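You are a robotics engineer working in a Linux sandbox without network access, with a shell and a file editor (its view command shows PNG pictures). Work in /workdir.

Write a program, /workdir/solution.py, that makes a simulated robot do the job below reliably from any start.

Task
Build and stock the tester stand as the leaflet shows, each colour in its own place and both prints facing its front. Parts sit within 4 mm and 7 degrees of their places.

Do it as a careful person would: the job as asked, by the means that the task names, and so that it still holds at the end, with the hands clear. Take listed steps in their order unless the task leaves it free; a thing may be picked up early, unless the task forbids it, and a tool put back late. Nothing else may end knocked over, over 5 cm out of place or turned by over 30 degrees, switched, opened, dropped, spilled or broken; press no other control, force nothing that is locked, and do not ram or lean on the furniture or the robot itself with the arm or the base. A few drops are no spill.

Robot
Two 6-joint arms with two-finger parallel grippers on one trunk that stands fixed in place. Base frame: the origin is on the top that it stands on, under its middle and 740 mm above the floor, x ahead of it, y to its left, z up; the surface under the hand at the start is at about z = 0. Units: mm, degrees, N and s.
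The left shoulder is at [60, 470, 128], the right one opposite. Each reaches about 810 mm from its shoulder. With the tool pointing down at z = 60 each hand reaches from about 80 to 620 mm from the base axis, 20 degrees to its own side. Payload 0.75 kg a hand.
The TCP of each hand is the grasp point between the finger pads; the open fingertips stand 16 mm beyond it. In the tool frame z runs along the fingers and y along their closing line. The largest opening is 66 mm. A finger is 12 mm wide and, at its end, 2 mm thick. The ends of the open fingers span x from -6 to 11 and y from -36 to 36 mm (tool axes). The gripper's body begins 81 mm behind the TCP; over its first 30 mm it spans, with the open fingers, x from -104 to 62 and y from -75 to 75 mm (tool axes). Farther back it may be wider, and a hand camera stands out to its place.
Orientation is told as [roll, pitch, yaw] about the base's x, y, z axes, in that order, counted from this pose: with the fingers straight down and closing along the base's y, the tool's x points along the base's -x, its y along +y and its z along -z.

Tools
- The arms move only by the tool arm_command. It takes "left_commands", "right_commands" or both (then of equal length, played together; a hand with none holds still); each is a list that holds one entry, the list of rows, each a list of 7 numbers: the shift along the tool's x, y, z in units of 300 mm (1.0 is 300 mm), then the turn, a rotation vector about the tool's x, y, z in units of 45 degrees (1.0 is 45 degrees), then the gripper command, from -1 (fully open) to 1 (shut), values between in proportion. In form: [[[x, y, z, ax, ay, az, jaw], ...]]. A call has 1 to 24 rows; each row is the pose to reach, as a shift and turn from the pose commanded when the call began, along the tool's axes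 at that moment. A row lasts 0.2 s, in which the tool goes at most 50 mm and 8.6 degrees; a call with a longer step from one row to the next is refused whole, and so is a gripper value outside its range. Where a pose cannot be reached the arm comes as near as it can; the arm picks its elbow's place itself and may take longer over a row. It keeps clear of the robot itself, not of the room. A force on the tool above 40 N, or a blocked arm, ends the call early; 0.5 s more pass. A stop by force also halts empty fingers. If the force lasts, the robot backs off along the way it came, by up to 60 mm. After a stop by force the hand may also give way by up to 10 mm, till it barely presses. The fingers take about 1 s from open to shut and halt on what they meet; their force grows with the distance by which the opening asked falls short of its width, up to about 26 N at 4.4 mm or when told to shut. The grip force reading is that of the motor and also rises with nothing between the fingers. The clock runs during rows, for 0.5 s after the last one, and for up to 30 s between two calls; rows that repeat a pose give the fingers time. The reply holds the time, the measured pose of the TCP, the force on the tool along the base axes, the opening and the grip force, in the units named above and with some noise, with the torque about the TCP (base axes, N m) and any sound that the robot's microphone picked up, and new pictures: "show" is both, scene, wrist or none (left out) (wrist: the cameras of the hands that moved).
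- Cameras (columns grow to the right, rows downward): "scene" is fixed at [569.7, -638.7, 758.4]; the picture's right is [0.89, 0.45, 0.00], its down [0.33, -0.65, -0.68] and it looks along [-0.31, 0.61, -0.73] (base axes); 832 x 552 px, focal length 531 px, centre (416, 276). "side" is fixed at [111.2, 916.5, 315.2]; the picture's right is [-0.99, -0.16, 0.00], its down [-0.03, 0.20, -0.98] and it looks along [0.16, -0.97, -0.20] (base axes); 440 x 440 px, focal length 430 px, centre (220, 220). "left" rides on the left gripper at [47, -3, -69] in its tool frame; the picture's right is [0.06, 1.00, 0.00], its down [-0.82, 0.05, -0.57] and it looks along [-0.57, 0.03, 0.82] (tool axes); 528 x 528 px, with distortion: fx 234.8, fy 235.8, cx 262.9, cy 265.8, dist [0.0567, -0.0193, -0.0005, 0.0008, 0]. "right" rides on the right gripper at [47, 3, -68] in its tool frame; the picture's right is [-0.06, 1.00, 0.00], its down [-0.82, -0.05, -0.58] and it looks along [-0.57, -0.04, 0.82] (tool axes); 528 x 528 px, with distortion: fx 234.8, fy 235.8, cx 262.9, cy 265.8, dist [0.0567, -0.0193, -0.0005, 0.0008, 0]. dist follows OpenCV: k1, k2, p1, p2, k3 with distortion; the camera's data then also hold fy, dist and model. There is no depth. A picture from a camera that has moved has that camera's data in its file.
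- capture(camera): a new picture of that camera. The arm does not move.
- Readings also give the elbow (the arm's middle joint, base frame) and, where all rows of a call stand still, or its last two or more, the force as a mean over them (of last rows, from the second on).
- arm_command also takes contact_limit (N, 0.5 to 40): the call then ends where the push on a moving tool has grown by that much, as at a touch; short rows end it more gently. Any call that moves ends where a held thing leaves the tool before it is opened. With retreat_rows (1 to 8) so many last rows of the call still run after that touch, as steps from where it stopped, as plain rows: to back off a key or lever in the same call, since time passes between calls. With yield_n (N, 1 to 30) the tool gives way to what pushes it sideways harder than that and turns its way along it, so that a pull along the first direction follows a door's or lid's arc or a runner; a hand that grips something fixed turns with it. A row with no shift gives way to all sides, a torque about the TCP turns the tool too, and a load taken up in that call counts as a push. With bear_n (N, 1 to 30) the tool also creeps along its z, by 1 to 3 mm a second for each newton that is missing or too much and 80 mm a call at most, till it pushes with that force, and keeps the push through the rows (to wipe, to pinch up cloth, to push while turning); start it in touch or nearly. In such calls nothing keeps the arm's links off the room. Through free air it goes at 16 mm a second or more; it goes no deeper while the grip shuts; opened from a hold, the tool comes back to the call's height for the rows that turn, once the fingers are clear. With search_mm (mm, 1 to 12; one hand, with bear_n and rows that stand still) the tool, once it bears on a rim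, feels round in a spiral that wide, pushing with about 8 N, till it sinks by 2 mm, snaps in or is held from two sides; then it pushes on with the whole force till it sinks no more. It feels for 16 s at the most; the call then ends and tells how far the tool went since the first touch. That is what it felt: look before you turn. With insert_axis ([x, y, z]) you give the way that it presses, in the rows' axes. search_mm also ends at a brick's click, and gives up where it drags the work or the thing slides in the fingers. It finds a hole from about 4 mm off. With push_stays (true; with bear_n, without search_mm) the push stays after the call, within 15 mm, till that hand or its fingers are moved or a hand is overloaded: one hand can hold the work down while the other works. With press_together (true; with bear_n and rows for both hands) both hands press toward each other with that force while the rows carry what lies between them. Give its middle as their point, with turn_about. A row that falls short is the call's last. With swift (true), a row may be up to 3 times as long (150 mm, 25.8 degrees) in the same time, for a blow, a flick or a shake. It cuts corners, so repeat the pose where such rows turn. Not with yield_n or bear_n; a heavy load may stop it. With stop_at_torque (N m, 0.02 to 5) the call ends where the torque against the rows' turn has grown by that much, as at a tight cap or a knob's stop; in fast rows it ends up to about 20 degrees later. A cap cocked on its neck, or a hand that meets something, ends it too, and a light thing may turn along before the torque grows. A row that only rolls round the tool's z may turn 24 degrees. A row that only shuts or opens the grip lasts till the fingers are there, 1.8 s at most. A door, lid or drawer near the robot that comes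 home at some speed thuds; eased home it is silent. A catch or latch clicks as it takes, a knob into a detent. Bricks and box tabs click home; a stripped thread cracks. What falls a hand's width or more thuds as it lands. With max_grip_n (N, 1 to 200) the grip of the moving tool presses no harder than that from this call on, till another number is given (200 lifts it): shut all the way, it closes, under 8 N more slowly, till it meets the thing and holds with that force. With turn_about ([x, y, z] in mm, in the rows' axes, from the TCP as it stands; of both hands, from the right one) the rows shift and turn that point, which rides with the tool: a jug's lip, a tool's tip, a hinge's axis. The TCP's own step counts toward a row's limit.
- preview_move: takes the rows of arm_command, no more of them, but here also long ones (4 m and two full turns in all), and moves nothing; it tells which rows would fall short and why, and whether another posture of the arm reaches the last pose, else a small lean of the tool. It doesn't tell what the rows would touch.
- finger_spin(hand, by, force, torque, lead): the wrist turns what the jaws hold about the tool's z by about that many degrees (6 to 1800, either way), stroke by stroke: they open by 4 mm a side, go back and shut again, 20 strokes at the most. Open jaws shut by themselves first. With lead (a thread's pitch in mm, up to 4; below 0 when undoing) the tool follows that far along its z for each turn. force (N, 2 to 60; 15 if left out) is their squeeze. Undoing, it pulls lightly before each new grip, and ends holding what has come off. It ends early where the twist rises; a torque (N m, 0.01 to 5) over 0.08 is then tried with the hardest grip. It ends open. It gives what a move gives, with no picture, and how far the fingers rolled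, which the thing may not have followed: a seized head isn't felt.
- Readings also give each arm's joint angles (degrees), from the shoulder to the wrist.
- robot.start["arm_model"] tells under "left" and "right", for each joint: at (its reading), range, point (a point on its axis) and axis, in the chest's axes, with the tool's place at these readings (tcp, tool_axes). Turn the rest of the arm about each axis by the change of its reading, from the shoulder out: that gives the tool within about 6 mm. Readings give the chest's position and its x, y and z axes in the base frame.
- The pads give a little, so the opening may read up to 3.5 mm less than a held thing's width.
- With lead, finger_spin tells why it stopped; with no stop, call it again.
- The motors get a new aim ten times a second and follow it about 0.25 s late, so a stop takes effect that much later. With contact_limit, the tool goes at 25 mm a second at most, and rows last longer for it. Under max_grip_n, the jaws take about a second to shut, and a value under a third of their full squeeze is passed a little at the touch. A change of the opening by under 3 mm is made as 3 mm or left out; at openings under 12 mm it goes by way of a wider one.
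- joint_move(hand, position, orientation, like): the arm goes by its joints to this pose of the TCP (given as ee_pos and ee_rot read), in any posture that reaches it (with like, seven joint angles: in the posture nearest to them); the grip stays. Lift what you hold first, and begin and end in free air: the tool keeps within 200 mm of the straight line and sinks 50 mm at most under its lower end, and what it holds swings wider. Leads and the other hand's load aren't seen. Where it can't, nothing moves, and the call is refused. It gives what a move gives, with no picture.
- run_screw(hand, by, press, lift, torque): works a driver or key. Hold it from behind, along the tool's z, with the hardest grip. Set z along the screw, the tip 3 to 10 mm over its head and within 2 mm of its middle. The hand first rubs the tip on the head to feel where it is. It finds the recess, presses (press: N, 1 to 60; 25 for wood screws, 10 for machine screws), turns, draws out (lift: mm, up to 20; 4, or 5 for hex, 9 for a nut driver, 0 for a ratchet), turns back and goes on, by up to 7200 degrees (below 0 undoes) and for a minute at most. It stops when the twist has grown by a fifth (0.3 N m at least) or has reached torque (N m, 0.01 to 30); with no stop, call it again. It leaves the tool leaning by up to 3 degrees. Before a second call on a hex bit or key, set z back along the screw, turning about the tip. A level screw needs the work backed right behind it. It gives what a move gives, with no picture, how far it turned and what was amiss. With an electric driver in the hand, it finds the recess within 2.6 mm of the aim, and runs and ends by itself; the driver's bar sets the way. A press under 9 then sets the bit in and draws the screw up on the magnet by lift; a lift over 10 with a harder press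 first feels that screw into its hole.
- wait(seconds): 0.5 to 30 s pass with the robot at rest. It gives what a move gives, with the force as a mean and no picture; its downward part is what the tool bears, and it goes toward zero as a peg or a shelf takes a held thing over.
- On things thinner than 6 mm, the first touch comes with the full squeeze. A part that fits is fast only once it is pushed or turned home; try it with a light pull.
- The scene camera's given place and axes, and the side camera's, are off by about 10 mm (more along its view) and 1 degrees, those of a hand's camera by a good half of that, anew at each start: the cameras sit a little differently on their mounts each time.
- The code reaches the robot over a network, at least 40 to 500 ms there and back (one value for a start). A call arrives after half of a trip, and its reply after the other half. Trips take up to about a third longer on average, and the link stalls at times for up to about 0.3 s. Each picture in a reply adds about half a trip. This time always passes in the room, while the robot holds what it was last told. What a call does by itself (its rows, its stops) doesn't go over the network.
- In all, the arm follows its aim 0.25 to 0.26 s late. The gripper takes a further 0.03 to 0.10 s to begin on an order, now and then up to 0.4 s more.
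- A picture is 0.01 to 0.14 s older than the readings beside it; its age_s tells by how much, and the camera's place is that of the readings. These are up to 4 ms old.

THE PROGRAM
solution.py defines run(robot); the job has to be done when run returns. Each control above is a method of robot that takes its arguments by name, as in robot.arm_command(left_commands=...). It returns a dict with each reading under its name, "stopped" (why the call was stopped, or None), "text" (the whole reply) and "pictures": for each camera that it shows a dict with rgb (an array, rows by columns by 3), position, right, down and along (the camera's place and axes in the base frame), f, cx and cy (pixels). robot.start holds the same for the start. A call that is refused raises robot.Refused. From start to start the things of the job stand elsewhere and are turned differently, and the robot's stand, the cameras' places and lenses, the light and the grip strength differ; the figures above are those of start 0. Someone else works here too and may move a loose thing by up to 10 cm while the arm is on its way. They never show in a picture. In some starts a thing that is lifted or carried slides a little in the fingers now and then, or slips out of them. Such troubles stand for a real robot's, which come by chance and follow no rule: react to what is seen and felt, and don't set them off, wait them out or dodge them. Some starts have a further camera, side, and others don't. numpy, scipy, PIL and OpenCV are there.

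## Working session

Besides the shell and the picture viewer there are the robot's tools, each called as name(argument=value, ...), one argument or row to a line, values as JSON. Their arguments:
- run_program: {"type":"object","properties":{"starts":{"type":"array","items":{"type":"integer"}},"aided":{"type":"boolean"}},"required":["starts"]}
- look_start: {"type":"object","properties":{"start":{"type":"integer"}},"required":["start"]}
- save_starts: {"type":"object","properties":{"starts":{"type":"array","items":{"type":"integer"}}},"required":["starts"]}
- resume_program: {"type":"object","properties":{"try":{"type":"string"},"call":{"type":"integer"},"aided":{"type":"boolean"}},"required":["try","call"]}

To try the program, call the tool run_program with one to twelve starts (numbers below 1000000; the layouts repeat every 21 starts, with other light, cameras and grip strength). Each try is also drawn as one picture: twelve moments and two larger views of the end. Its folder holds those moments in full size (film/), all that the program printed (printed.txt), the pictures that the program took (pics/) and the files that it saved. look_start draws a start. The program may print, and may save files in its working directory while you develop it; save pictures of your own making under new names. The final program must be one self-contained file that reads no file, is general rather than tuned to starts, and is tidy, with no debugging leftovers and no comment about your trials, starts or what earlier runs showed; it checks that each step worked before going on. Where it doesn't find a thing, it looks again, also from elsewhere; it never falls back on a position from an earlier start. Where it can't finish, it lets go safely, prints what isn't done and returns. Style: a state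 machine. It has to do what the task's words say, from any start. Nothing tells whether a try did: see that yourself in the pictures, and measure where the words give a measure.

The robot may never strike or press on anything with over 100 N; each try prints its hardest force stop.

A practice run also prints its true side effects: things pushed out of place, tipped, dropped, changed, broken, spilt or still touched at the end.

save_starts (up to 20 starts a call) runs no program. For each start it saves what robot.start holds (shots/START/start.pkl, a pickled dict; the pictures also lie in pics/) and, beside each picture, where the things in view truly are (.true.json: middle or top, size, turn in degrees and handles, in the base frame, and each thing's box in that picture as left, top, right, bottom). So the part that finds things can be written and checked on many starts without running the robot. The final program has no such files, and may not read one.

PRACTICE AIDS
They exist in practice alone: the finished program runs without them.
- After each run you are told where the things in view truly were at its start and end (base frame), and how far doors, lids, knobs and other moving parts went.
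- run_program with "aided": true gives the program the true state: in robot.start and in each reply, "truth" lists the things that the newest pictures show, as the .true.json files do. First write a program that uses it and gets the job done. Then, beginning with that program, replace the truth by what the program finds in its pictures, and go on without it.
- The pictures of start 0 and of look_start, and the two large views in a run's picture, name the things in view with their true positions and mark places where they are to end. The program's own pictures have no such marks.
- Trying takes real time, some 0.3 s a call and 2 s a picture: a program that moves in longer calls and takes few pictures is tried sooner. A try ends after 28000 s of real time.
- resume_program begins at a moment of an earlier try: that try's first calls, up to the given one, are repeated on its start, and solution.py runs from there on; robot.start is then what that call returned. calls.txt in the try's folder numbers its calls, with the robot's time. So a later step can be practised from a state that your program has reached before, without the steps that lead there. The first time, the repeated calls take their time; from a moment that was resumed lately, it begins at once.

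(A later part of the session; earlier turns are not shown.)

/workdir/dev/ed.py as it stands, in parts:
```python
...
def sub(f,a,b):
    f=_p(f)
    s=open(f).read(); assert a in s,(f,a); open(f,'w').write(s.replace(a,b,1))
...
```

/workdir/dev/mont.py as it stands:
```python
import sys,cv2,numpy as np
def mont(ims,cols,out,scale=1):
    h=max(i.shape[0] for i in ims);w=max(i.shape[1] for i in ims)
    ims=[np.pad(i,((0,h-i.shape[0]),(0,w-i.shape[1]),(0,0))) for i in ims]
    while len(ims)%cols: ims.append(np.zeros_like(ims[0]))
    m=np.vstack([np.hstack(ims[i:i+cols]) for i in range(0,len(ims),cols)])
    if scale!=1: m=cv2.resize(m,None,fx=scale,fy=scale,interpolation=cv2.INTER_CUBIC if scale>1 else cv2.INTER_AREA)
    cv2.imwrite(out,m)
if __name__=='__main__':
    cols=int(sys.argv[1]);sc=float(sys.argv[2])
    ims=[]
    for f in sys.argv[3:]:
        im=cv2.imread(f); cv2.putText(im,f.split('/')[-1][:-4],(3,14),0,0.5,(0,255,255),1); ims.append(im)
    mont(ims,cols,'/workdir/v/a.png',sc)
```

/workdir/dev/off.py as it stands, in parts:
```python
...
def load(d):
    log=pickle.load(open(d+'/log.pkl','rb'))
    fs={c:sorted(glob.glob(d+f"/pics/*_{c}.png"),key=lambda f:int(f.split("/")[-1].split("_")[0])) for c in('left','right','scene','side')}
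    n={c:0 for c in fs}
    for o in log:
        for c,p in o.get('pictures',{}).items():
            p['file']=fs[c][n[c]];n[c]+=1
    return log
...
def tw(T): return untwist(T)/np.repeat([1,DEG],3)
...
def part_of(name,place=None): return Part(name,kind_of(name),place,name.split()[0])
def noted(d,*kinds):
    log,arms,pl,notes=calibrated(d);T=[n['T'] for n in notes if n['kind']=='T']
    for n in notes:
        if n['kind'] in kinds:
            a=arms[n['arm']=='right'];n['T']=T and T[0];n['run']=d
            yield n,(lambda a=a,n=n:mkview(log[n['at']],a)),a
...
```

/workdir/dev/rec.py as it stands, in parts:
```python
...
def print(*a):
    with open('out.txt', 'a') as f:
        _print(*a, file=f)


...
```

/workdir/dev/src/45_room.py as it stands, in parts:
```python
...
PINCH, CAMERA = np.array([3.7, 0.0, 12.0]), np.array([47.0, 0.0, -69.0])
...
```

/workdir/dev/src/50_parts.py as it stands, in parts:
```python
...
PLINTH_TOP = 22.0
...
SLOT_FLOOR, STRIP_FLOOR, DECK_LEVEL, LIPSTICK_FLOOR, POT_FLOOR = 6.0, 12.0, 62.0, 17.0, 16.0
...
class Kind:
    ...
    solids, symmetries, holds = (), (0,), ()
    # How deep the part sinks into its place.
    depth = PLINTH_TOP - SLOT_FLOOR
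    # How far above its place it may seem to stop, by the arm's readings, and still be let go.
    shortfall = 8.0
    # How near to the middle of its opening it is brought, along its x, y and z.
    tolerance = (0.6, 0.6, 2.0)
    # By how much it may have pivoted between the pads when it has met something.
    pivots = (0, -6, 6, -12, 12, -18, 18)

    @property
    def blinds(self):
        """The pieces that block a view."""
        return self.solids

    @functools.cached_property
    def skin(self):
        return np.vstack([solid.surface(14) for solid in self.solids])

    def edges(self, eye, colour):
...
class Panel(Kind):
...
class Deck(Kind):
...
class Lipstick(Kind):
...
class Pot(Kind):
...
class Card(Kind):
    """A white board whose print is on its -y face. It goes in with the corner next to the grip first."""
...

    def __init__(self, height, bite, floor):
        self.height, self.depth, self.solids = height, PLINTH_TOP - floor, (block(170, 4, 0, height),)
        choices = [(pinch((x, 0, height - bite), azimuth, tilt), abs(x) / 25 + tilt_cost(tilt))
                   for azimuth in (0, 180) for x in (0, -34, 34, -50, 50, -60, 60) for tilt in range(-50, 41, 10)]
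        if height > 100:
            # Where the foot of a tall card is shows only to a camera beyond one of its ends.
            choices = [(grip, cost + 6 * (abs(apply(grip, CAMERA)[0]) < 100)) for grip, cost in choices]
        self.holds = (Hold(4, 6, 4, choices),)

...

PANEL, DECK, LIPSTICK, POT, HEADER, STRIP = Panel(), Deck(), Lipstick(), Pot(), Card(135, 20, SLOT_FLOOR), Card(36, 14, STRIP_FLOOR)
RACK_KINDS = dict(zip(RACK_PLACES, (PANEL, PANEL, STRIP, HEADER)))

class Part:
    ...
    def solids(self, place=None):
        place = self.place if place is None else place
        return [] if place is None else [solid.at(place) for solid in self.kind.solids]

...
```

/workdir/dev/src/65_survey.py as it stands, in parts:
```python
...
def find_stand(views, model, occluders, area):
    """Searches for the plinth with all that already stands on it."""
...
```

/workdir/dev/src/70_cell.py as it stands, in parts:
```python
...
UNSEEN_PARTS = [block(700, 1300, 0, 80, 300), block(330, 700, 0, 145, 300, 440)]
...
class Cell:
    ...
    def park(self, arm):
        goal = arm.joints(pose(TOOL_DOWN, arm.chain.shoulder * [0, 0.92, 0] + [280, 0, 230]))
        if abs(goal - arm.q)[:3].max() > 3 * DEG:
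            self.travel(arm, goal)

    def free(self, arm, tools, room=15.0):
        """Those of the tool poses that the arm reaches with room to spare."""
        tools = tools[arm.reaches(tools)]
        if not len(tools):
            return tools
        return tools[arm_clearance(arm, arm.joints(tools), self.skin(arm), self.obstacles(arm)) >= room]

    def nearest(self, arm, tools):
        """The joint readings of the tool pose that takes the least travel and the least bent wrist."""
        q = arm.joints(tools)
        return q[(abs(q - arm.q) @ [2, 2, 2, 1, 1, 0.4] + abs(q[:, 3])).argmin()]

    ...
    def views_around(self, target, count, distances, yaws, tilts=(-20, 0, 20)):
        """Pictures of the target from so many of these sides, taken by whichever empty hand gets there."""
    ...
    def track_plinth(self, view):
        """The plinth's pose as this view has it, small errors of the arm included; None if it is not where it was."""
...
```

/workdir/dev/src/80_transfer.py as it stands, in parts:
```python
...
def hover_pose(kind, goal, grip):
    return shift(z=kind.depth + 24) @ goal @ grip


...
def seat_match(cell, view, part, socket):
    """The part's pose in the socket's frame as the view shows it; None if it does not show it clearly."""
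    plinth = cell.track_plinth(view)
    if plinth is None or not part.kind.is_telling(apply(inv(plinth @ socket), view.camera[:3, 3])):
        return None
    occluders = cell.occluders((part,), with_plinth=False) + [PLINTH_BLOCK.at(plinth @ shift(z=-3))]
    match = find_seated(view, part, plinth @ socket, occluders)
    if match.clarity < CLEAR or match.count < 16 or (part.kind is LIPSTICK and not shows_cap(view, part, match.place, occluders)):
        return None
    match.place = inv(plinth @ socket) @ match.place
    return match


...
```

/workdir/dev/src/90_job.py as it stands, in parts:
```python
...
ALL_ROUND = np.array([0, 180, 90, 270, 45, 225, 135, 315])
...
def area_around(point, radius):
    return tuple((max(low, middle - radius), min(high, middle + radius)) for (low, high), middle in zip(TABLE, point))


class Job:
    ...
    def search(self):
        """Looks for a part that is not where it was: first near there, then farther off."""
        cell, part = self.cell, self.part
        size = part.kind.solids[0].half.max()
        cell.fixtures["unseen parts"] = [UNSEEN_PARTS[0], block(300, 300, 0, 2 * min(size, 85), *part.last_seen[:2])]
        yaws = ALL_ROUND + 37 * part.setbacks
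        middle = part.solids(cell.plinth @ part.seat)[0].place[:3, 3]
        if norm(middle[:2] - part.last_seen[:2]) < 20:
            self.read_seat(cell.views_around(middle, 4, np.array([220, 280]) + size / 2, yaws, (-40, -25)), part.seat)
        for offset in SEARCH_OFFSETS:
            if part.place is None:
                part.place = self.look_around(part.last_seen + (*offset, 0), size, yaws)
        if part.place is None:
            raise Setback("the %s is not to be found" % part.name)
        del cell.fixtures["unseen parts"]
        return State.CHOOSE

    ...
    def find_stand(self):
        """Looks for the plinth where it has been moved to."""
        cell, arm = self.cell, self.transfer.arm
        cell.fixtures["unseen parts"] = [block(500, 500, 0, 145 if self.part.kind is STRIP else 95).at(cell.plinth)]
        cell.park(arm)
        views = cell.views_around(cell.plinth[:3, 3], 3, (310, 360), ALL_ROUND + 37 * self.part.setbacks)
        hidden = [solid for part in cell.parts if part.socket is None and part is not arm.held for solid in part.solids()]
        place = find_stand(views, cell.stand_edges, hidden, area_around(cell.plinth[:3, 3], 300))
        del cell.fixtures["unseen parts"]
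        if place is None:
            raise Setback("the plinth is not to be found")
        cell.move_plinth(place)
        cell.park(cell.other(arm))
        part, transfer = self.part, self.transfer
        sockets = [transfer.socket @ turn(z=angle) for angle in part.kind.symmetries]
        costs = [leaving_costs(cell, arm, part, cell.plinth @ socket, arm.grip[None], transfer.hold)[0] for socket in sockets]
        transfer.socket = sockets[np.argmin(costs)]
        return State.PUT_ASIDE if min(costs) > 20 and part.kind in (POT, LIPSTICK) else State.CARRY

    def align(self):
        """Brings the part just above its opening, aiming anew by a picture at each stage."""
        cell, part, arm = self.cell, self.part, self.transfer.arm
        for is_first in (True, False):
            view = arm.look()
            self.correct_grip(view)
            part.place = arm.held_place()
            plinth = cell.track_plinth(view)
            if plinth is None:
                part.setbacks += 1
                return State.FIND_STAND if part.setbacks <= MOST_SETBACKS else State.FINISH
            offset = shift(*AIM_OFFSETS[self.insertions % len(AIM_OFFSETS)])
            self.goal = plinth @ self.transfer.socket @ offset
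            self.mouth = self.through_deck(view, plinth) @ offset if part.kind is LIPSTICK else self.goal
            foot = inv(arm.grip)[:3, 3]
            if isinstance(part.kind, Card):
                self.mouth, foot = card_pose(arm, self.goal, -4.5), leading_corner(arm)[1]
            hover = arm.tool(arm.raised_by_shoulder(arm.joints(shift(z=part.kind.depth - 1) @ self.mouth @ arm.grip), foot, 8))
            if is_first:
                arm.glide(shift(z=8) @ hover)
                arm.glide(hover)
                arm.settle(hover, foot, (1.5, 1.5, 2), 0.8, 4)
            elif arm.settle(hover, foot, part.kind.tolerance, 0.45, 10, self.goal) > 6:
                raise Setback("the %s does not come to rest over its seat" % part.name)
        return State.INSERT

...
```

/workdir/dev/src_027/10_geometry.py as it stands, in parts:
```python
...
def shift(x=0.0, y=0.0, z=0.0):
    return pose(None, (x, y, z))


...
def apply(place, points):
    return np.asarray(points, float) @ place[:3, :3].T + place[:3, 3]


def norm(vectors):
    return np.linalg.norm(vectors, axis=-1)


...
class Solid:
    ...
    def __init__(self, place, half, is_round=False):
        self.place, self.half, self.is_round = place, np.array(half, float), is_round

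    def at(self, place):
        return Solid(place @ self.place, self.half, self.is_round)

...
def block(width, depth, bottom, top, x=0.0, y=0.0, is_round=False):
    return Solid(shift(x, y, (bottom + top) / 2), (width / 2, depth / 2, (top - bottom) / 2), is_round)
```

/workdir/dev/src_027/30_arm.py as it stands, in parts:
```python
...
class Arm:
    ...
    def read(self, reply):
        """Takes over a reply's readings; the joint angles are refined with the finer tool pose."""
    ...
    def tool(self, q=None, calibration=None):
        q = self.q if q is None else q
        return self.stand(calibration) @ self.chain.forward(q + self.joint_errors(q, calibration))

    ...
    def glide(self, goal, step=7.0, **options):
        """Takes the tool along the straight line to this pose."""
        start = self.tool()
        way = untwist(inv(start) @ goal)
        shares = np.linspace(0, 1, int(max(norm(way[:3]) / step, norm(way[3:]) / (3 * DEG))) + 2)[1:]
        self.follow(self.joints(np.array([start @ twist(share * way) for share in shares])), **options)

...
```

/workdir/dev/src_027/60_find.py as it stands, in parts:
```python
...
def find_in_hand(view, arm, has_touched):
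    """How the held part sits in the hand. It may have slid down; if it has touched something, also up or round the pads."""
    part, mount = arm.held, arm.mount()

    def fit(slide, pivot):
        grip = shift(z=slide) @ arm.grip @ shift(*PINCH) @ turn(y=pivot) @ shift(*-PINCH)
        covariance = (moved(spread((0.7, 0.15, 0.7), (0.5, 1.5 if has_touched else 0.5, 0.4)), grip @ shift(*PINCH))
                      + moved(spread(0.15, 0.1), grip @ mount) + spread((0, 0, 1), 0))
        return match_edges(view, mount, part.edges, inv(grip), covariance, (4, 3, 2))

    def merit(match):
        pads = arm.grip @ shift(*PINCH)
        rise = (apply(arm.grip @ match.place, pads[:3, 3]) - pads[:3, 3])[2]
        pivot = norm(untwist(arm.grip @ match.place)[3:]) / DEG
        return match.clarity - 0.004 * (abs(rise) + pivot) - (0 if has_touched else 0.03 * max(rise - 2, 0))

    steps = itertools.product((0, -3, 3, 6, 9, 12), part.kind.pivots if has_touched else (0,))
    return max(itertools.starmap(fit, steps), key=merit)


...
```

```bash
cd /workdir && for r in 024_start104 027_start121; do echo $r; awk '/== front strip/{f=1} f' runs/$r/out.txt | grep -v "pre \|seated" | head -18 | cut -c1-150; done; echo; awk '/== header/{f=1} /== front/{f=0} f' runs/027_start123/out.txt | grep -v "pre " | cut -c1-150; echo; for d in runs/0{24,27,32}_*; do awk '/== front strip/{f=1} f&&/ hand/&&n<2{gsub(/[\[\]]/," ");printf "| %5.1f %5.1f %5.1f c%s n%s ",$2,$4,$6,$8,$9;n++} END{print ""}' $d/out.txt; done | paste - -
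```

```text
024_start104
== front strip left cost 1.4 tilt 0 [-34.   0.  22.] seat call 520
 grasp gap 2.8 [-0.06  0.54 -0.08]
 hand [ 0.37 -0.31 -0.86 -0.52 -0.45  0.01] 0.56 60 gap 2.8
 plinth [-0.07  0.24  0.42 -0.35  0.06  0.11] 0.52 133
 plinth [-0.22 -0.1  -0.24 -0.55  0.11 -0.01] 0.45 126
 hover 5 calls [ 0.89  0.35 15.15  0.37 -0.88  0.08] mouth [-4.43  0.  ]
 sink 10.1(-3.9,-0.7) 8.3(1.0,0.3) 2.9(1.1,0.3) -0.3(1.2,0.3) -0.3(1.3,0.2)
 plinth [ 0.19 -0.22  0.01  0.1   0.12  0.3 ] 0.67 295
 plinth [-0.94 -0.62  0.41  0.    0.17 -0.09] 0.59 257
 plinth [ 1.29  1.02  0.07 -0.26  0.15 -0.05] 0.52 302
verify: the front strip does not sit right
== front strip left cost 1.4 tilt 10 [34.  0. 22.] seat call 548
 grasp gap 2.8 [-1.19  1.33 -0.08]
 measured [ 9.01 -0.22 -9.03 -0.72 -3.36 -0.23] gap 2.8
 plinth [-0.76  0.84  0.63  0.21 -0.1  -0.16] 0.58 150
 plinth [ 0.05 -0.06  0.76  0.17 -0.12  0.13] 0.57 130
 hover 9 calls [ 2.    0.92 18.14  0.38 -1.06  0.09] mouth [4.43 0.  ]
 sink 6.6(3.1,-0.2) 7.9(-3.5,0.2) 7.8(-1.7,2.3) 7.5(-0.2,2.2) 7.3(0.6,2.5) 1.4(-1.1,0.0) -1.6(1.0,-0.1) -1.8(1.1,0.0)
027_start121
== front strip left cost 1.4 tilt 0 [34.  0. 22.] seat call 430
 grasp gap 3.1 [0.71 1.22 0.03]
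 hand [-0.02 -0.09 -0.01  0.05  0.08  0.05] 0.68 27 gap 3.1
 plinth [-0.61 -0.61  0.26 -0.55 -0.14  0.85] 0.55 119
 hand [ 0.87 -0.   -1.02  0.15 -0.31 -0.15] 0.53 24 gap 3.1
 plinth [-0.35  0.87 -0.8  -0.1  -0.37  0.77] 0.51 97
 hover 5 calls [ 0.54  0.55 14.91  0.14 -0.81 -0.12] mouth [-4.31 -0.  ]
 sink 13.3(-4.7,0.2) 12.7(-2.8,0.8) 12.7(-3.0,0.9) 12.7(-2.9,0.8)
insert: the front strip has not found its slot
 hand [ 4.15 -0.29 -8.45  0.2  -8.59  0.1 ] 0.71 24 gap 3.1
 plinth [ 0.82 -0.94  0.   -0.66 -0.31 -1.05] 0.60 133
 hand [ 0.13 -0.39 -0.21 -0.69 -0.09  0.02] 0.69 28 gap 3.1
 plinth [-0.47  0.29  0.23 -1.    0.31 -0.18] 0.59 116
 hover 5 calls [-0.69 -0.19 15.22  0.25 -0.74  0.05] mouth [-4.31  0.  ]
 sink 8.7(-7.3,-0.9) 8.7(2.1,-0.1) 1.4(2.0,-0.7) -0.9(1.5,-0.2) -2.7(1.2,-0.6) -4.2(1.2,-0.3) -5.3(0.9,-0.2)
 plinth [ 0.69 -0.38  0.62  0.13  0.16  0.12] 0.69 292
 plinth [ 0.07  0.73  0.83 -0.1   0.25 -0.07] 0.64 389
 plinth [ 0.02 -0.01  0.81 -0.13  0.25 -0.01] 0.64 389

== header card left cost 2.1 tilt 10 [-50.   0. 115.] seat call 413
 grasp gap 3.1 [-0.21  0.01 -0.07]
 hand [ 0.47 -0.76 -0.36 -0.43 -0.03 -0.07] 0.62 112 gap 3.1
 plinth [-0.74 -0.19 -0.87 -1.18  0.02 -0.38] 0.67 261
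 hand [-0.01 -0.03 -0.39 -0.02  0.02  0.  ] 0.63 112 gap 3.1
 plinth [-0.01  0.03 -1.07 -1.11  0.09  0.03] 0.68 246
 hover 5 calls [ 2.84  1.17 23.9   0.66 -0.81 -0.05] mouth [4.31 0.  ]
 sink 25.3(7.2,1.9) 25.1(9.6,1.8) 25.0(10.4,1.0) 24.9(10.3,1.4)
insert: the header card has not found its slot
 hand [-5.65  0.03 -2.72  0.01  2.7   0.02] 0.63 112 gap 3.1
 plinth [-0.09  0.4  -0.64 -1.09  0.01 -0.02] 0.66 258
 hand [-0.12 -0.    0.04 -0.01  0.05  0.01] 0.60 112 gap 3.1
 plinth [ 0.08 -0.29 -0.83 -1.13  0.04  0.1 ] 0.68 249
 hover 6 calls [ 3.02  0.89 23.14  0.54 -0.71 -0.02] mouth [4.31 0.  ]
 sink 13.6(4.0,-0.7) 14.0(-0.3,-1.2) 9.3(-0.8,-1.0) 2.2(-0.9,-0.2) 2.6(0.8,1.5) 2.8(1.7,2.8) 2.9(2.4,3.5) 2.9(3.2,4.3) 2.8(3.4,4.2)
 plinth [ 0.56  1.26  0.01 -0.37 -0.02 -0.64] 0.67 269
 seated [ 0.5   0.14 -0.26 -0.79  0.06  0.27] 0.72 92

|   0.3  -0.2  -0.3 c0.47 n32 	|   0.7  -0.8  -0.5 c0.64 n37 
|   1.0  -2.0  -0.5 c0.62 n36 	
|   0.4  -0.9  -0.5 c0.56 n60 	|   0.1  -0.8  -0.1 c0.63 n26 
|  -0.1  -0.3  -0.0 c0.61 n25 	|   0.5  -1.1  -0.4 c0.64 n39 
|  -0.5  -1.4  -1.0 c0.57 n52 	|  -0.4   0.1   0.6 c0.72 n44 
	|  -0.3   0.4   0.1 c0.69 n50 |  -0.7  -4.4   0.4 c0.64 n51 
|  -0.2   0.0   0.3 c0.76 n44 |  -0.1   0.0   0.2 c0.85 n42 	|  -0.2  -0.9  -0.8 c0.49 n65 |  -0.2  -0.9  -0.9 c0.51 n66 
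|  -0.2   0.3   0.3 c0.53 n50 |   0.1   0.5   0.2 c0.72 n50 	|   0.3  -0.9  -0.2 c0.66 n27 |   1.2  -2.0  -0.7 c0.69 n28 
|   1.2  -3.0  -1.0 c0.54 n44 |  -0.4  -2.3   0.3 c0.49 n46 	|  -0.1  -0.0  -0.1 c0.74 n24 |  -0.1  -0.1  -0.1 c0.75 n24 
|   0.0   0.6   0.1 c0.69 n43 |   0.1   0.3  -0.0 c0.75 n43 	
|   0.1  -3.1  -0.2 c0.66 n25 |   0.1  -1.0  -0.1 c0.68 n25 	|  -0.0  -0.0   0.1 c0.68 n27 |   0.9  -1.0  -0.3 c0.53 n24 
|   1.3  -2.1  -0.5 c0.59 n35 |   1.5  -2.5  -0.6 c0.56 n36 	|   0.8  -0.7  -0.1 c0.54 n35 |   0.3  -0.3  -0.0 c0.48 n34 
|  -0.8  -1.3   0.3 c0.78 n25 |  -0.0  -0.3   0.0 c0.69 n26 	|   0.1  -3.0  -0.2 c0.62 n26 |   0.0  -0.3  -0.2 c0.64 n26 
|   1.1  -1.2  -0.4 c0.56 n33 |   1.0  -1.0  -0.3 c0.52 n33 	|   0.2   0.2  -0.3 c0.84 n24 |  -0.1  -0.3  -0.0 c0.75 n25 
|   0.6   0.4  -0.0 c0.59 n35 |   0.6   0.2  -0.2 c0.48 n38 	|  -0.1  -0.1   0.1 c0.49 n48 |  -0.1  -0.9  -0.4 c0.74 n50 
|  -0.1   0.5   0.3 c0.82 n40 |   0.1   0.9  -0.0 c0.82 n40 	|   0.1   0.6   0.1 c0.64 n54 |   0.3  -0.5  -0.7 c0.68 n56 
|   0.3  -0.1  -0.4 c0.59 n63 |   0.3  -0.4  -0.6 c0.63 n62 	|  -0.1  -0.7   0.6 c0.79 n42 |   0.0  -0.3   0.3 c0.80 n42 
|  -1.0   0.3   0.1 c0.47 n52 |  -0.8  -0.5  -0.5 c0.63 n53 	|  -0.3  -0.0   0.1 c0.76 n26 |  -1.1  -1.0   0.5 c0.65 n26 
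```

```bash
cd /workdir && cat > dev/t_rise.py <<'E'
exec(open('/workdir/dev/off.py').read())
for d in sorted(glob.glob('runs/0[123]*')):
    try: notes=pickle.load(open(d+'/notes.pkl','rb'))
    except Exception: continue
    for n in notes:
        if n['kind']=='over' and 'grip' in n and 'fit' in n:
            pads=apply(n['grip'],PINCH);ch=n['grip']@n['fit'];mv=apply(ch,pads)-pads;rot=tw(ch)[3:]
            if mv[2]>2.5 or norm(rot)>3: print(d[5:],n['at'],n['name'],'pads',pads.round(),'moved',mv.round(1),'rot',rot.round(1),'%.2f'%n['clarity'])
E
python dev/t_rise.py | tail -50
```

```text
Traceback (most recent call last):
  File "/workdir/dev/t_rise.py", line 8, in <module>
    if mv[2]>2.5 or norm(rot)>3: print(d[5:],n['at'],n['name'],'pads',pads.round(),'moved',mv.round(1),'rot',rot.round(1),'%.2f'%n['clarity'])
                                                                                                                                 ~^^^^^^^^^^^
KeyError: 'clarity'
```

```bash
cd /workdir && sed -i "s/and 'fit' in n:/and 'clarity' in n:/" dev/t_rise.py && python dev/t_rise.py | tail -50
```

```text
018_start6 216 pink lipstick pads [-0. -0. 58.] moved [0.2 0.6 2.7] rot [ 0.7 -0.1 -0.2] 0.70
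019_start10 156 beige lipstick pads [ 0.  0. 63.] moved [-0.  -1.1  2.9] rot [0.6 0.4 0. ] 0.64
019_start19 469 header card pads [  0.  -0. 115.] moved [-0.4 -0.  -0.7] rot [0.1 4.6 0. ] 0.93
019_start23 116 second side panel pads [ 0. -0. 39.] moved [-0.1  0.7  3.6] rot [-0.7 -0.4  0.3] 0.64
020_start21 221 pink lipstick pads [ 1. -0. 55.] moved [1.  0.2 4.2] rot [0.3 0.4 0.1] 0.65
020_start33 163 beige lipstick pads [-0. -0. 58.] moved [-0.1 -1.   5.9] rot [-0.5  0.3  0. ] 0.52
020_start36 248 orange lipstick pads [-0. -0. 57.] moved [-0.4 -1.1  4.9] rot [-0.   0.2 -0.1] 0.65
024_start102 303 purple lipstick pads [-0.  0. 59.] moved [-0.3  0.1  3.2] rot [0.2 0.6 0. ] 0.55
024_start104 191 beige lipstick pads [-1.  0. 58.] moved [1.5 0.2 4. ] rot [-0.   1.2 -0.1] 0.72
024_start108 423 header card pads [ -1.   0. 113.] moved [-0.2  0.1  3.9] rot [-0.2  0.5 -0.2] 0.32
024_start110 465 header card pads [-34.   0. 115.] moved [ 0.4 -0.2  0.4] rot [-0.3 -4.4  0.2] 0.78
024_start110 491 header card pads [-34.   0. 115.] moved [ 1.3 -0.2 -1.3] rot [ 0.  -5.5  0. ] 0.76
026_start105 424 yellow balm pot pads [ 1. -0. 15.] moved [0.9 0.1 3.3] rot [ 0.1  0.6 -0.1] 0.56
026_start110 266 red lipstick pads [ 0.  0. 58.] moved [-0.1 -0.2  2.8] rot [-0.2  0.4  0.1] 0.62
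026_start110 597 header card pads [ 51.  -0. 113.] moved [ 0.4 -0.1  4.5] rot [-0.1  0.3 -0.2] 0.72
026_start110 610 header card pads [ 50.   0. 108.] moved [ -1.    0.1 -11.6] rot [0.2 5.4 0.1] 0.59
027_start118 231 orange lipstick pads [-0.  0. 59.] moved [-1.  -0.2  3.3] rot [-0.2 -0.2 -0.1] 0.74
027_start118 291 purple lipstick pads [ 0.  0. 59.] moved [-0.5 -0.1  2.7] rot [-0.1 -0.4 -0. ] 0.73
027_start119 229 orange lipstick pads [-0.  0. 58.] moved [1.9 0.2 3.8] rot [0.1 0.8 0.1] 0.73
027_start121 451 front strip pads [33.  0. 21.] moved [ 0.7 -0.3 -3.7] rot [ 0.2 -8.6  0.1] 0.71
027_start123 380 yellow balm pot pads [ 1. -0. 16.] moved [ 0.8 -0.1  2.6] rot [ 0.1  0.2 -0. ] 0.48
028_start102 460 brown lipstick pads [ 1. -0. 59.] moved [ 0.9 -0.1  3. ] rot [-0.   0.3  0. ] 0.55
032_start124 156 beige lipstick pads [ 0.  0. 59.] moved [-0.  -1.7  2.9] rot [ 2.1  0.2 -0.1] 0.71
032_start127 466 front strip pads [-34.   0.  21.] moved [-0.8  0.2  4.4] rot [ 0.4 -5.6  0. ] 0.81
032_start127 485 front strip pads [-34.  -0.  16.] moved [-0.7  0.1  3.7] rot [-0.  -8.2  0.4] 0.75
032_start127 499 front strip pads [-34.  -0.  16.] moved [ 0.1 -0.1 -0.4] rot [ 0.1 -4.9 -0.2] 0.80
032_start127 516 front strip pads [-34.  -0.  16.] moved [ 0.2  0.1 -0.3] rot [ 0.6 -3.5 -0.1] 0.77
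032_start127 519 front strip pads [-34.  -0.  19.] moved [-0.4  0.   4.2] rot [-0.3 -3.3  0.2] 0.83
032_start129 292 purple lipstick pads [ 0.  0. 59.] moved [-0.1 -0.5  2.5] rot [-1.5  0.1 -0.1] 0.66
```

```bash
cd /workdir && cp -r dev/src dev/src_032 && cat dev/again.py dev/ed.py dev/build.sh && sed -n 1,30p dev/src/10_geometry.py && cat > /tmp/e1.py <<'E'
exec(open('dev/ed.py').read())
sub('50_parts','''    pivots = (0, -6, 6, -12, 12, -18, 18)
''','''    pivots = (0, -6, 6, -12, 12, -18, 18)
    # Where it is held for a look at its opening, if it hides that from the camera when it is right above it.
    aside = None
''')
sub('50_parts','''    def __init__(self, height, bite, floor):
        self.height, self.depth, self.solids = height, PLINTH_TOP - floor, (block(170, 4, 0, height),)
''','''    def __init__(self, height, bite, floor, aside=None):
        self.height, self.depth, self.aside = height, PLINTH_TOP - floor, aside
        self.solids = (block(170, 4, 0, height),)
''')
sub('50_parts','''PANEL, DECK, LIPSTICK, POT, HEADER, STRIP = Panel(), Deck(), Lipstick(), Pot(), Card(135, 20, SLOT_FLOOR), Card(36, 14, STRIP_FLOOR)
''','''PANEL, DECK, LIPSTICK, POT = Panel(), Deck(), Lipstick(), Pot()
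HEADER, STRIP = Card(135, 20, SLOT_FLOOR), Card(36, 14, STRIP_FLOOR, aside=(0, 14, 12))
''')
sub('80_transfer','''    return shift(z=kind.depth + 24) @ goal @ grip
''','''    return shift(z=kind.depth + 24) @ goal @ shift(*kind.aside or ()) @ grip
''')
sub('90_job','''            plinth = cell.track_plinth(view)
            if plinth is None:
''','''            if is_first or not part.kind.aside:
                plinth = cell.track_plinth(view)
            if plinth is None:
''')
sub('90_job','''                arm.glide(shift(z=8) @ hover)
                arm.glide(hover)
''','''                arm.glide(shift(z=max(8, arm.tool()[2, 3] - hover[2, 3])) @ hover)
                arm.glide(hover)
''')
sub('60_find','''It may have slid down; if it has touched something, also up or round the pads."""''','''It may have slid down or, if it has touched something, turned round the pads."""''')
sub('60_find','''        return match.clarity - 0.004 * (abs(rise) + pivot) - (0 if has_touched else 0.03 * max(rise - 2, 0))
''','''        return match.clarity - 0.004 * (abs(rise) + pivot) - 0.002 * abs(rise) * pivot - 0.03 * max(rise - 2, 0)
''')
sub('70_cell','''    def nearest(self, arm, tools):
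''','''    def keep_off(self, solids):
        """Lifts the hands straight out of this room, where lost things may be; later travel keeps clear of it."""
        self.fixtures["unseen parts"] = solids
        for arm in self.arms:
            lifted = self.free(arm, np.array([shift(z=z) @ arm.tool() for z in range(0, 200, 10)]), 0)
            if len(lifted) and lifted[0, 2, 3] > arm.tool()[2, 3] + 5:
                arm.glide(lifted[0], 15)

    def nearest(self, arm, tools):
''')
sub('90_job','''        cell.fixtures["unseen parts"] = [UNSEEN_PARTS[0], block(300, 300, 0, 2 * min(size, 85), *part.last_seen[:2])]
''','''        cell.keep_off([UNSEEN_PARTS[0], block(300, 300, 0, 2 * min(size, 85), *part.last_seen[:2])])
''')
sub('90_job','''        cell.fixtures["unseen parts"] = [block(500, 500, 0, 145 if self.part.kind is STRIP else 95).at(cell.plinth)]
        cell.park(arm)
        views = cell.views_around(cell.plinth[:3, 3], 3, (310, 360), ALL_ROUND + 37 * self.part.setbacks)
        hidden = [solid for part in cell.parts if part.socket is None and part is not arm.held for solid in part.solids()]
        place = find_stand(views, cell.stand_edges, hidden, area_around(cell.plinth[:3, 3], 300))
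        del cell.fixtures["unseen parts"]
''','''        try:
            cell.keep_off([block(500, 500, 0, 145 if self.part.kind is STRIP else 95).at(cell.plinth)])
            cell.park(arm)
            views = cell.views_around(cell.plinth[:3, 3], 3, (310, 360), ALL_ROUND + 37 * self.part.setbacks)
        finally:
            del cell.fixtures["unseen parts"]
        hidden = [solid for part in cell.parts if part.socket is None and part is not arm.held for solid in part.solids()]
        place = find_stand(views, cell.stand_edges, hidden, area_around(cell.plinth[:3, 3], 300))
''')
E
python /tmp/e1.py; grep -n "^def shift" -A3 dev/src/10_geometry.py
cat > dev/t_piv.py <<'E'
exec(open('/workdir/dev/off.py').read())
for d,ats,fresh in (('027_start121',[451],0),('032_start127',[466,469,481,485,496,499,516,519],1),('024_start110',[465,491],0),('019_start19',[469],0),('026_start110',[597,610],0),('027_start123',None,0)):
    first=None
    for n,v,a in noted('runs/'+d,'over'):
        if n['name']=='front strip' and first is None: first=n['grip']
        if (ats and n['at'] in ats) or (not ats and n['name']=='header card'):
            a.held=part_of(n['name']);a.grip=first if fresh else n['grip'];m=find_in_hand(v(),a,True)
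            pads=apply(a.grip,PINCH);ch=a.grip@m.place
            print(d,n['at'],n['name'],(apply(ch,pads)-pads).round(1),tw(ch)[3:].round(1),'%.2f'%m.clarity)
E
python dev/t_piv.py
```

```text
# ---- dev only: take the cards out again and put them back, with other grips
AG=dict(n=0,r=np.random.default_rng(1))
_inspect=Job.inspect
def inspect(self):
    if AG['n']>=6: return _inspect(self)
    part=self.cell.parts[-2 if AG['n']%3<2 else -1];AG['n']+=1
    h=part.kind.holds[0]
    if not hasattr(h,'c0'): h.c0=h.costs
    h.costs=h.c0+AG['r'].uniform(0,2.5,len(h.c0))
    self.part=part;part.setbacks=0
    self.transfer=best_transfer(self.cell,part,part.place,self.cell.plinth@part.seat);self.insertions=0
    t=self.transfer;print('== again',part.name,t.arm.name,'cost',round(t.cost,1),'tilt',round(np.arctan2(-t.grip[2,0],-t.grip[2,2])/DEG),apply(t.grip,PINCH).round(),apply(t.grip,CAMERA).round(),'call',len(LOG))
    return State.APPROACH
Job.inspect=inspect
def _p(f): return f if '/' in f else '/workdir/dev/src/'+f+('' if f.endswith('.py') else '.py')
def sub(f,a,b):
    f=_p(f)
    s=open(f).read(); assert a in s,(f,a); open(f,'w').write(s.replace(a,b,1))
def cut(f,a,b,new):
    f=_p(f)
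    s=open(f).read(); i=s.index(a); j=s.index(b,i) if b else len(s); open(f,'w').write(s[:i]+new+s[j:])
#!/bin/bash
# build.sh [extra files]: dev build with recorder;  build.sh final: the real thing
cd /workdir
if [ "$1" = final ]; then cat dev/src/*.py > solution.py; else cat dev/src/*.py "$@" dev/rec.py > solution.py; fi
python3 -m py_compile solution.py && wc -l solution.py
import enum
import functools
import itertools

import cv2
import numpy as np
from scipy.ndimage import gaussian_filter, map_coordinates
from scipy.optimize import least_squares, linear_sum_assignment
from scipy.spatial.transform import Rotation

DEG = np.pi / 180
UP = np.array([0.0, 0.0, 1.0])
TOOL_DOWN = np.diag([-1.0, 1.0, -1.0])


class Setback(Exception):
    """A step did not work out; the state machine decides how to go on."""


# ---------------------------------------------------------------- geometry

def pose(rotation=None, position=(0, 0, 0)):
    result = np.eye(4)
    if rotation is not None:
        result[:3, :3] = rotation
    result[:3, 3] = position
    return result


def shift(x=0.0, y=0.0, z=0.0):
30:def shift(x=0.0, y=0.0, z=0.0):
31-    return pose(None, (x, y, z))
32-
33-
027_start121 451 front strip [ 0.7 -0.3 -3.7] [ 0.2 -8.6  0.1] 0.71
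032_start127 466 front strip [-0.5  0.2  1.8] [ 0.6 -1.8 -0.2] 0.77
032_start127 469 front strip [-0.2  0.3  0.5] [0.2 0.2 0. ] 0.79
032_start127 481 front strip [-0.2  0.1  1.4] [ 1.1 -3.6 -0.4] 0.85
032_start127 485 front strip [-0.2  0.2  0.2] [-0.1 -2.   0.2] 0.67
032_start127 496 front strip [ 0.3  0.  -0. ] [  1.1 -12.3  -0.3] 0.81
032_start127 499 front strip [ 0.1  0.1 -9.7] [-0.3  0.  -0.1] 0.76
032_start127 516 front strip [  0.5  -0.2 -12.6] [ 0.5 -0.4 -0.2] 0.71
032_start127 519 front strip [  0.5  -0.2 -12.7] [ 0.3 -0.3 -0.2] 0.77
024_start110 465 header card [ 0.4 -0.1  0.4] [-0.2 -4.5  0.2] 0.74
024_start110 491 header card [0.2 0.  0.7] [ 0.1 -4.6  0. ] 0.79
019_start19 469 header card [-0.2  0.  -0.4] [0.1 4.5 0. ] 0.93
026_start110 597 header card [ 0.  -0.1  1.8] [ 0.  -0.9 -0.2] 0.76
026_start110 610 header card [-1.1 -0.  -4.1] [ 0.1 -3.7 -0. ] 0.70
027_start123 423 header card [ 0.4  0.2 -0.4] [-0.4 -0.  -0.1] 0.62
027_start123 427 header card [ 0.   0.  -0.4] [-0.  0.  0.] 0.63
027_start123 435 header card [-0.2 -0.  -0.5] [0.  2.7 0. ] 0.63
027_start123 439 header card [-0.   0.   0.1] [-0.   0.1  0. ] 0.60
```

```bash
cd /workdir && sed -i "s/self.cell.parts\[-2 if AG\['n'\]%3<2 else -1\]/self.cell.parts[-1]/; s/AG\['n'\]>=6/AG['n']>=4/" dev/again.py && dev/build.sh dev/spy.py dev/again.py && cat dev/ev.sh dev/score.py
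```

```text
2696 solution.py
#!/bin/bash
# ev.sh NNN : compact recovery logs
for d in /workdir/runs/$1_start*; do echo "#### ${d##*/}"; grep -v -E "^ (pre|hand|plinth|hover|sink|seated|grasp gap|measured)|cpu|^search call|^survey call" $d/out.txt | sed -n '/staged\|left the tool/,$p' | sed 's/array//g; s/  */ /g; s/ lipstick//; s/ balm pot//; s/ side panel/P/; s/[][()]//g; s/ cost//; s/ tilt/ t/; s/ call [0-9]*//; s/carry: staged drop of the/DROP/' | cut -c1-110 | awk '{ if ($0 ~ /lost . None/) {n++; last=$0} else { if(n) print n"x"last; n=0; print} }' | head -${2:-40} | tr '\n' '|'; echo; done
import sys,glob,re
for d in sorted(glob.glob('/workdir/runs/%s_start*'%sys.argv[1]),key=lambda d:int(d.split('start')[1])):
    try: L=open(d+'/out.txt').read().splitlines()
    except Exception: print(d,'no out');continue
    ev=[l for l in L if l and not l.startswith((' ','==','survey call','search call'))]
    print(d.split('/')[-1],'|',' | '.join(e[:90] for e in ev[:14]))
```

run_program(
  starts=[127,125,106,121,112,133],
)

```text
start 127: the program ran to its end; ended at 1442 s after 608 calls; force stops 0; side effects: none; picture: runs/033_start127/film.png
truly, at the start (base frame, mm): tester plinth middle [275.0, 40.0, 11.0], turned -13.0 degrees; side panel middle [166.0, 340.0, 38.0], turned -90.0 degrees; side panel middle [166.0, 260.0, 38.0], turned -90.0 degrees; header card middle [331.0, 300.0, 72.0], turned -90.0 degrees; front strip middle [256.0, 300.0, 22.0], turned -90.0 degrees; lipstick deck middle [361.0, -197.0, 17.0], turned -89.0 degrees; beige lipstick middle [188.0, -279.0, 37.0], turned 98.0 degrees; pink lipstick middle [278.0, -224.0, 37.0], turned -51.0 degrees; orange lipstick middle [227.0, -307.0, 37.0], turned 58.0 degrees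; red lipstick middle [103.0, 58.0, 37.0], turned 70.0 degrees; purple lipstick middle [71.0, -131.0, 37.0], turned -102.0 degrees; brown lipstick middle [162.0, -88.0, 37.0], turned 88.0 degrees; green balm pot middle [454.0, -348.0, 14.0], turned 123.0 degrees; yellow balm pot middle [141.0, -186.0, 14.0], turned -1.0 degrees; blue balm pot middle [309.0, -386.0, 14.0], turned -37.0 degrees; wooden rest middle [361.0, -197.0, 7.0], turned -89.0 degrees
truly, at the end (base frame, mm): tester plinth middle [274.0, 42.0, 11.0], turned -13.0 degrees; side panel middle [379.0, 37.0, 40.0], turned 167.0 degrees; side panel middle [176.0, 83.0, 40.0], turned -13.0 degrees; header card middle [288.0, 104.0, 74.0], turned -13.0 degrees; front strip middle [259.0, -24.0, 30.0], turned -13.0 degrees; lipstick deck middle [278.0, 60.0, 65.0], turned -13.0 degrees; beige lipstick middle [202.0, 77.0, 54.0], turned -103.0 degrees; pink lipstick middle [233.0, 70.0, 54.0], turned -13.0 degrees; orange lipstick middle [263.0, 64.0, 54.0], turned -103.0 degrees; red lipstick middle [292.0, 57.0, 54.0], turned 167.0 degrees; purple lipstick middle [324.0, 50.0, 54.0], turned 76.0 degrees; brown lipstick middle [354.0, 42.0, 54.0], turned 167.0 degrees; green balm pot middle [199.0, 21.0, 30.0], turned -174.0 degrees; yellow balm pot middle [266.0, 6.0, 30.0], turned 1.0 degrees; blue balm pot middle [332.0, -9.0, 30.0], turned -65.0 degrees; round overcap middle [212.0, 581.0, 15.0], turned -90.0 degrees
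calls 609 pictures 147 cpu 228 t 1442.0

start 125: the program ran to its end; ended at 1788 s after 641 calls; force stops 0; side effects: none; picture: runs/033_start125/film.png
truly, at the start (base frame, mm): tester plinth middle [363.0, 11.0, 11.0], turned -86.0 degrees; side panel middle [216.0, 290.0, 38.0], turned -90.0 degrees; side panel middle [216.0, 210.0, 38.0], turned -90.0 degrees; header card middle [381.0, 250.0, 72.0], turned -90.0 degrees; front strip middle [306.0, 250.0, 22.0], turned -90.0 degrees; lipstick deck middle [401.0, -245.0, 17.0], turned -90.0 degrees; beige lipstick middle [286.0, -282.0, 37.0], turned 87.0 degrees; pink lipstick middle [202.0, -17.0, 37.0], turned 46.0 degrees; orange lipstick middle [250.0, 22.0, 37.0], turned 37.0 degrees; red lipstick middle [7.0, -235.0, 37.0], turned 173.0 degrees; purple lipstick middle [240.0, -127.0, 37.0], turned -3.0 degrees; brown lipstick middle [193.0, -303.0, 37.0], turned 50.0 degrees; green balm pot middle [232.0, -379.0, 14.0], turned -53.0 degrees; yellow balm pot middle [195.0, -180.0, 14.0], turned 108.0 degrees; blue balm pot middle [326.0, -360.0, 14.0], turned 153.0 degrees; gold pump middle [407.0, 610.0, 51.0], turned -90.0 degrees
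truly, at the end (base frame, mm): tester plinth middle [364.0, 9.0, 11.0], turned -85.0 degrees; side panel middle [373.0, 114.0, 40.0], turned 95.0 degrees; side panel middle [390.0, -93.0, 40.0], turned 95.0 degrees; header card middle [428.0, 15.0, 74.0], turned -85.0 degrees; front strip middle [296.0, 3.0, 30.0], turned -85.0 degrees; lipstick deck middle [382.0, 11.0, 65.0], turned 95.0 degrees; beige lipstick middle [376.0, 88.0, 54.0], turned 5.0 degrees; pink lipstick middle [379.0, 57.0, 54.0], turned 95.0 degrees; orange lipstick middle [381.0, 26.0, 54.0], turned -85.0 degrees; red lipstick middle [383.0, -4.0, 54.0], turned -175.0 degrees; purple lipstick middle [386.0, -35.0, 54.0], turned 94.0 degrees; brown lipstick middle [389.0, -66.0, 54.0], turned 5.0 degrees; green balm pot middle [321.0, 73.0, 30.0], turned 180.0 degrees; yellow balm pot middle [327.0, 7.0, 30.0], turned 98.0 degrees; blue balm pot middle [332.0, -61.0, 30.0], turned -142.0 degrees; round overcap middle [262.0, 531.0, 15.0], turned -90.0 degrees
calls 642 pictures 153 cpu 264 t 1787.3

start 106: the program ran to its end; ended at 1421 s after 563 calls; force stops 0; side effects: none; picture: runs/033_start106/film.png
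truly, at the start (base frame, mm): tester plinth middle [275.0, 40.0, 11.0], turned -13.0 degrees; side panel middle [166.0, 340.0, 38.0], turned -90.0 degrees; side panel middle [166.0, 260.0, 38.0], turned -90.0 degrees; header card middle [331.0, 300.0, 72.0], turned -90.0 degrees; front strip middle [256.0, 300.0, 22.0], turned -90.0 degrees; lipstick deck middle [361.0, -197.0, 17.0], turned -89.0 degrees; beige lipstick middle [188.0, -279.0, 37.0], turned 98.0 degrees; pink lipstick middle [278.0, -224.0, 37.0], turned -51.0 degrees; orange lipstick middle [227.0, -307.0, 37.0], turned 58.0 degrees; red lipstick middle [103.0, 58.0, 37.0], turned 70.0 degrees; purple lipstick middle [71.0, -131.0, 37.0], turned -102.0 degrees; brown lipstick middle [162.0, -88.0, 37.0], turned 88.0 degrees; green balm pot middle [454.0, -348.0, 14.0], turned 123.0 degrees; yellow balm pot middle [141.0, -186.0, 14.0], turned -1.0 degrees; blue balm pot middle [309.0, -386.0, 14.0], turned -37.0 degrees; wooden rest middle [361.0, -197.0, 7.0], turned -89.0 degrees
truly, at the end (base frame, mm): tester plinth middle [276.0, 37.0, 11.0], turned -13.0 degrees; side panel middle [381.0, 32.0, 40.0], turned -13.0 degrees; side panel middle [178.0, 78.0, 40.0], turned 167.0 degrees; header card middle [290.0, 97.0, 74.0], turned -13.0 degrees; front strip middle [261.0, -29.0, 30.0], turned -13.0 degrees; lipstick deck middle [281.0, 55.0, 65.0], turned -13.0 degrees; beige lipstick middle [205.0, 73.0, 54.0], turned -103.0 degrees; pink lipstick middle [236.0, 66.0, 54.0], turned -13.0 degrees; orange lipstick middle [266.0, 59.0, 54.0], turned -103.0 degrees; red lipstick middle [295.0, 52.0, 54.0], turned 77.0 degrees; purple lipstick middle [326.0, 45.0, 54.0], turned 77.0 degrees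; brown lipstick middle [356.0, 37.0, 54.0], turned 167.0 degrees; green balm pot middle [202.0, 16.0, 30.0], turned -175.0 degrees; yellow balm pot middle [268.0, 1.0, 30.0], turned 2.0 degrees; blue balm pot middle [334.0, -14.0, 30.0], turned 26.0 degrees; round overcap middle [268.0, 582.0, 15.0], turned -90.0 degrees
calls 564 pictures 146 cpu 225 t 1420.5

start 121: the program ran to its end; ended at 1356 s after 559 calls; force stops 0; side effects: none; picture: runs/033_start121/film.png
truly, at the start (base frame, mm): tester plinth middle [288.0, 5.0, 11.0], turned -87.0 degrees; side panel middle [266.0, 290.0, 38.0], turned -90.0 degrees; side panel middle [266.0, 210.0, 38.0], turned -90.0 degrees; header card middle [431.0, 250.0, 72.0], turned -90.0 degrees; front strip middle [356.0, 250.0, 22.0], turned -90.0 degrees; lipstick deck middle [428.0, -225.0, 17.0], turned -94.0 degrees; beige lipstick middle [195.0, -323.0, 37.0], turned 148.0 degrees; pink lipstick middle [267.0, -282.0, 37.0], turned 91.0 degrees; orange lipstick middle [299.0, -339.0, 37.0], turned 54.0 degrees; red lipstick middle [443.0, -74.0, 37.0], turned -167.0 degrees; purple lipstick middle [229.0, -220.0, 37.0], turned -161.0 degrees; brown lipstick middle [583.0, -262.0, 37.0], turned 78.0 degrees; green balm pot middle [243.0, -162.0, 14.0], turned 106.0 degrees; yellow balm pot middle [460.0, -410.0, 14.0], turned 24.0 degrees; blue balm pot middle [304.0, -201.0, 14.0], turned -177.0 degrees; wooden rest middle [428.0, -225.0, 7.0], turned -94.0 degrees
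truly, at the end (base frame, mm): tester plinth middle [289.0, 9.0, 11.0], turned -88.0 degrees; side panel middle [302.0, 113.0, 40.0], turned -88.0 degrees; side panel middle [311.0, -94.0, 40.0], turned 92.0 degrees; header card middle [352.0, 11.0, 74.0], turned -88.0 degrees; front strip middle [221.0, 7.0, 30.0], turned -88.0 degrees; lipstick deck middle [307.0, 10.0, 65.0], turned -88.0 degrees; beige lipstick middle [304.0, 87.0, 54.0], turned -178.0 degrees; pink lipstick middle [306.0, 57.0, 54.0], turned 2.0 degrees; orange lipstick middle [307.0, 26.0, 54.0], turned 92.0 degrees; red lipstick middle [308.0, -7.0, 54.0], turned 92.0 degrees; purple lipstick middle [309.0, -36.0, 54.0], turned -178.0 degrees; brown lipstick middle [311.0, -68.0, 54.0], turned -88.0 degrees; green balm pot middle [248.0, 75.0, 30.0], turned 33.0 degrees; yellow balm pot middle [251.0, 8.0, 30.0], turned 119.0 degrees; blue balm pot middle [254.0, -60.0, 30.0], turned -145.0 degrees; round overcap middle [256.0, 527.0, 15.0], turned -90.0 degrees
calls 560 pictures 145 cpu 269 t 1356.2

start 112: the program ran to its end; ended at 1460 s after 557 calls; force stops 0; side effects: none; picture: runs/033_start112/film.png
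truly, at the start (base frame, mm): tester plinth middle [237.0, 27.0, 11.0], turned 119.0 degrees; side panel middle [266.0, 340.0, 38.0], turned -90.0 degrees; side panel middle [266.0, 260.0, 38.0], turned -90.0 degrees; header card middle [431.0, 300.0, 72.0], turned -90.0 degrees; front strip middle [356.0, 300.0, 22.0], turned -90.0 degrees; lipstick deck middle [451.0, -195.0, 17.0], turned -90.0 degrees; beige lipstick middle [317.0, -391.0, 37.0], turned 50.0 degrees; pink lipstick middle [198.0, -280.0, 37.0], turned -10.0 degrees; orange lipstick middle [222.0, -170.0, 37.0], turned 59.0 degrees; red lipstick middle [395.0, -78.0, 37.0], turned 105.0 degrees; purple lipstick middle [194.0, -228.0, 37.0], turned 94.0 degrees; brown lipstick middle [281.0, -282.0, 37.0], turned 97.0 degrees; green balm pot middle [295.0, -225.0, 14.0], turned -38.0 degrees; yellow balm pot middle [109.0, -246.0, 14.0], turned -104.0 degrees; blue balm pot middle [525.0, -304.0, 14.0], turned 12.0 degrees; wooden rest middle [451.0, -195.0, 7.0], turned -90.0 degrees
truly, at the end (base frame, mm): tester plinth middle [240.0, 21.0, 11.0], turned 118.0 degrees; side panel middle [174.0, 104.0, 40.0], turned 118.0 degrees; side panel middle [274.0, -79.0, 40.0], turned -62.0 degrees; header card middle [184.0, -10.0, 74.0], turned 119.0 degrees; front strip middle [300.0, 53.0, 30.0], turned 119.0 degrees; lipstick deck middle [224.0, 12.0, 65.0], turned 119.0 degrees; beige lipstick middle [261.0, -55.0, 54.0], turned 119.0 degrees; pink lipstick middle [246.0, -28.0, 54.0], turned -61.0 degrees; orange lipstick middle [231.0, 0.0, 54.0], turned 29.0 degrees; red lipstick middle [217.0, 26.0, 54.0], turned -151.0 degrees; purple lipstick middle [202.0, 54.0, 54.0], turned 29.0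 degrees; brown lipstick middle [187.0, 81.0, 54.0], turned -61.0 degrees; green balm pot middle [305.0, -20.0, 30.0], turned 22.0 degrees; yellow balm pot middle [272.0, 39.0, 30.0], turned -73.0 degrees; blue balm pot middle [240.0, 98.0, 30.0], turned 41.0 degrees; round overcap middle [256.0, 577.0, 15.0], turned -90.0 degrees
calls 558 pictures 147 cpu 258 t 1459.9

start 133: the program ran to its end; ended at 1469 s after 618 calls; force stops 0; side effects: none; picture: runs/033_start133/film.png
truly, at the start (base frame, mm): tester plinth middle [237.0, 27.0, 11.0], turned 119.0 degrees; side panel middle [266.0, 340.0, 38.0], turned -90.0 degrees; side panel middle [266.0, 260.0, 38.0], turned -90.0 degrees; header card middle [431.0, 300.0, 72.0], turned -90.0 degrees; front strip middle [356.0, 300.0, 22.0], turned -90.0 degrees; lipstick deck middle [451.0, -195.0, 17.0], turned -90.0 degrees; beige lipstick middle [317.0, -391.0, 37.0], turned 50.0 degrees; pink lipstick middle [198.0, -280.0, 37.0], turned -10.0 degrees; orange lipstick middle [222.0, -170.0, 37.0], turned 59.0 degrees; red lipstick middle [395.0, -78.0, 37.0], turned 105.0 degrees; purple lipstick middle [194.0, -228.0, 37.0], turned 94.0 degrees; brown lipstick middle [281.0, -282.0, 37.0], turned 97.0 degrees; green balm pot middle [295.0, -225.0, 14.0], turned -38.0 degrees; yellow balm pot middle [109.0, -246.0, 14.0], turned -104.0 degrees; blue balm pot middle [524.0, -304.0, 14.0], turned 12.0 degrees; wooden rest middle [451.0, -195.0, 7.0], turned -90.0 degrees
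truly, at the end (base frame, mm): tester plinth middle [239.0, 27.0, 11.0], turned 118.0 degrees; side panel middle [175.0, 110.0, 40.0], turned -62.0 degrees; side panel middle [272.0, -74.0, 40.0], turned -62.0 degrees; header card middle [183.0, -4.0, 74.0], turned 118.0 degrees; front strip middle [299.0, 58.0, 30.0], turned 118.0 degrees; lipstick deck middle [224.0, 19.0, 65.0], turned -62.0 degrees; beige lipstick middle [260.0, -49.0, 54.0], turned 118.0 degrees; pink lipstick middle [245.0, -23.0, 54.0], turned -62.0 degrees; orange lipstick middle [231.0, 6.0, 54.0], turned 28.0 degrees; red lipstick middle [217.0, 33.0, 54.0], turned 28.0 degrees; purple lipstick middle [202.0, 61.0, 54.0], turned 28.0 degrees; brown lipstick middle [188.0, 87.0, 54.0], turned -152.0 degrees; green balm pot middle [305.0, -16.0, 30.0], turned 19.0 degrees; yellow balm pot middle [273.0, 45.0, 30.0], turned -61.0 degrees; blue balm pot middle [240.0, 104.0, 30.0], turned 41.0 degrees; round overcap middle [256.0, 577.0, 15.0], turned -90.0 degrees
calls 619 pictures 153 cpu 260 t 1469.0
```

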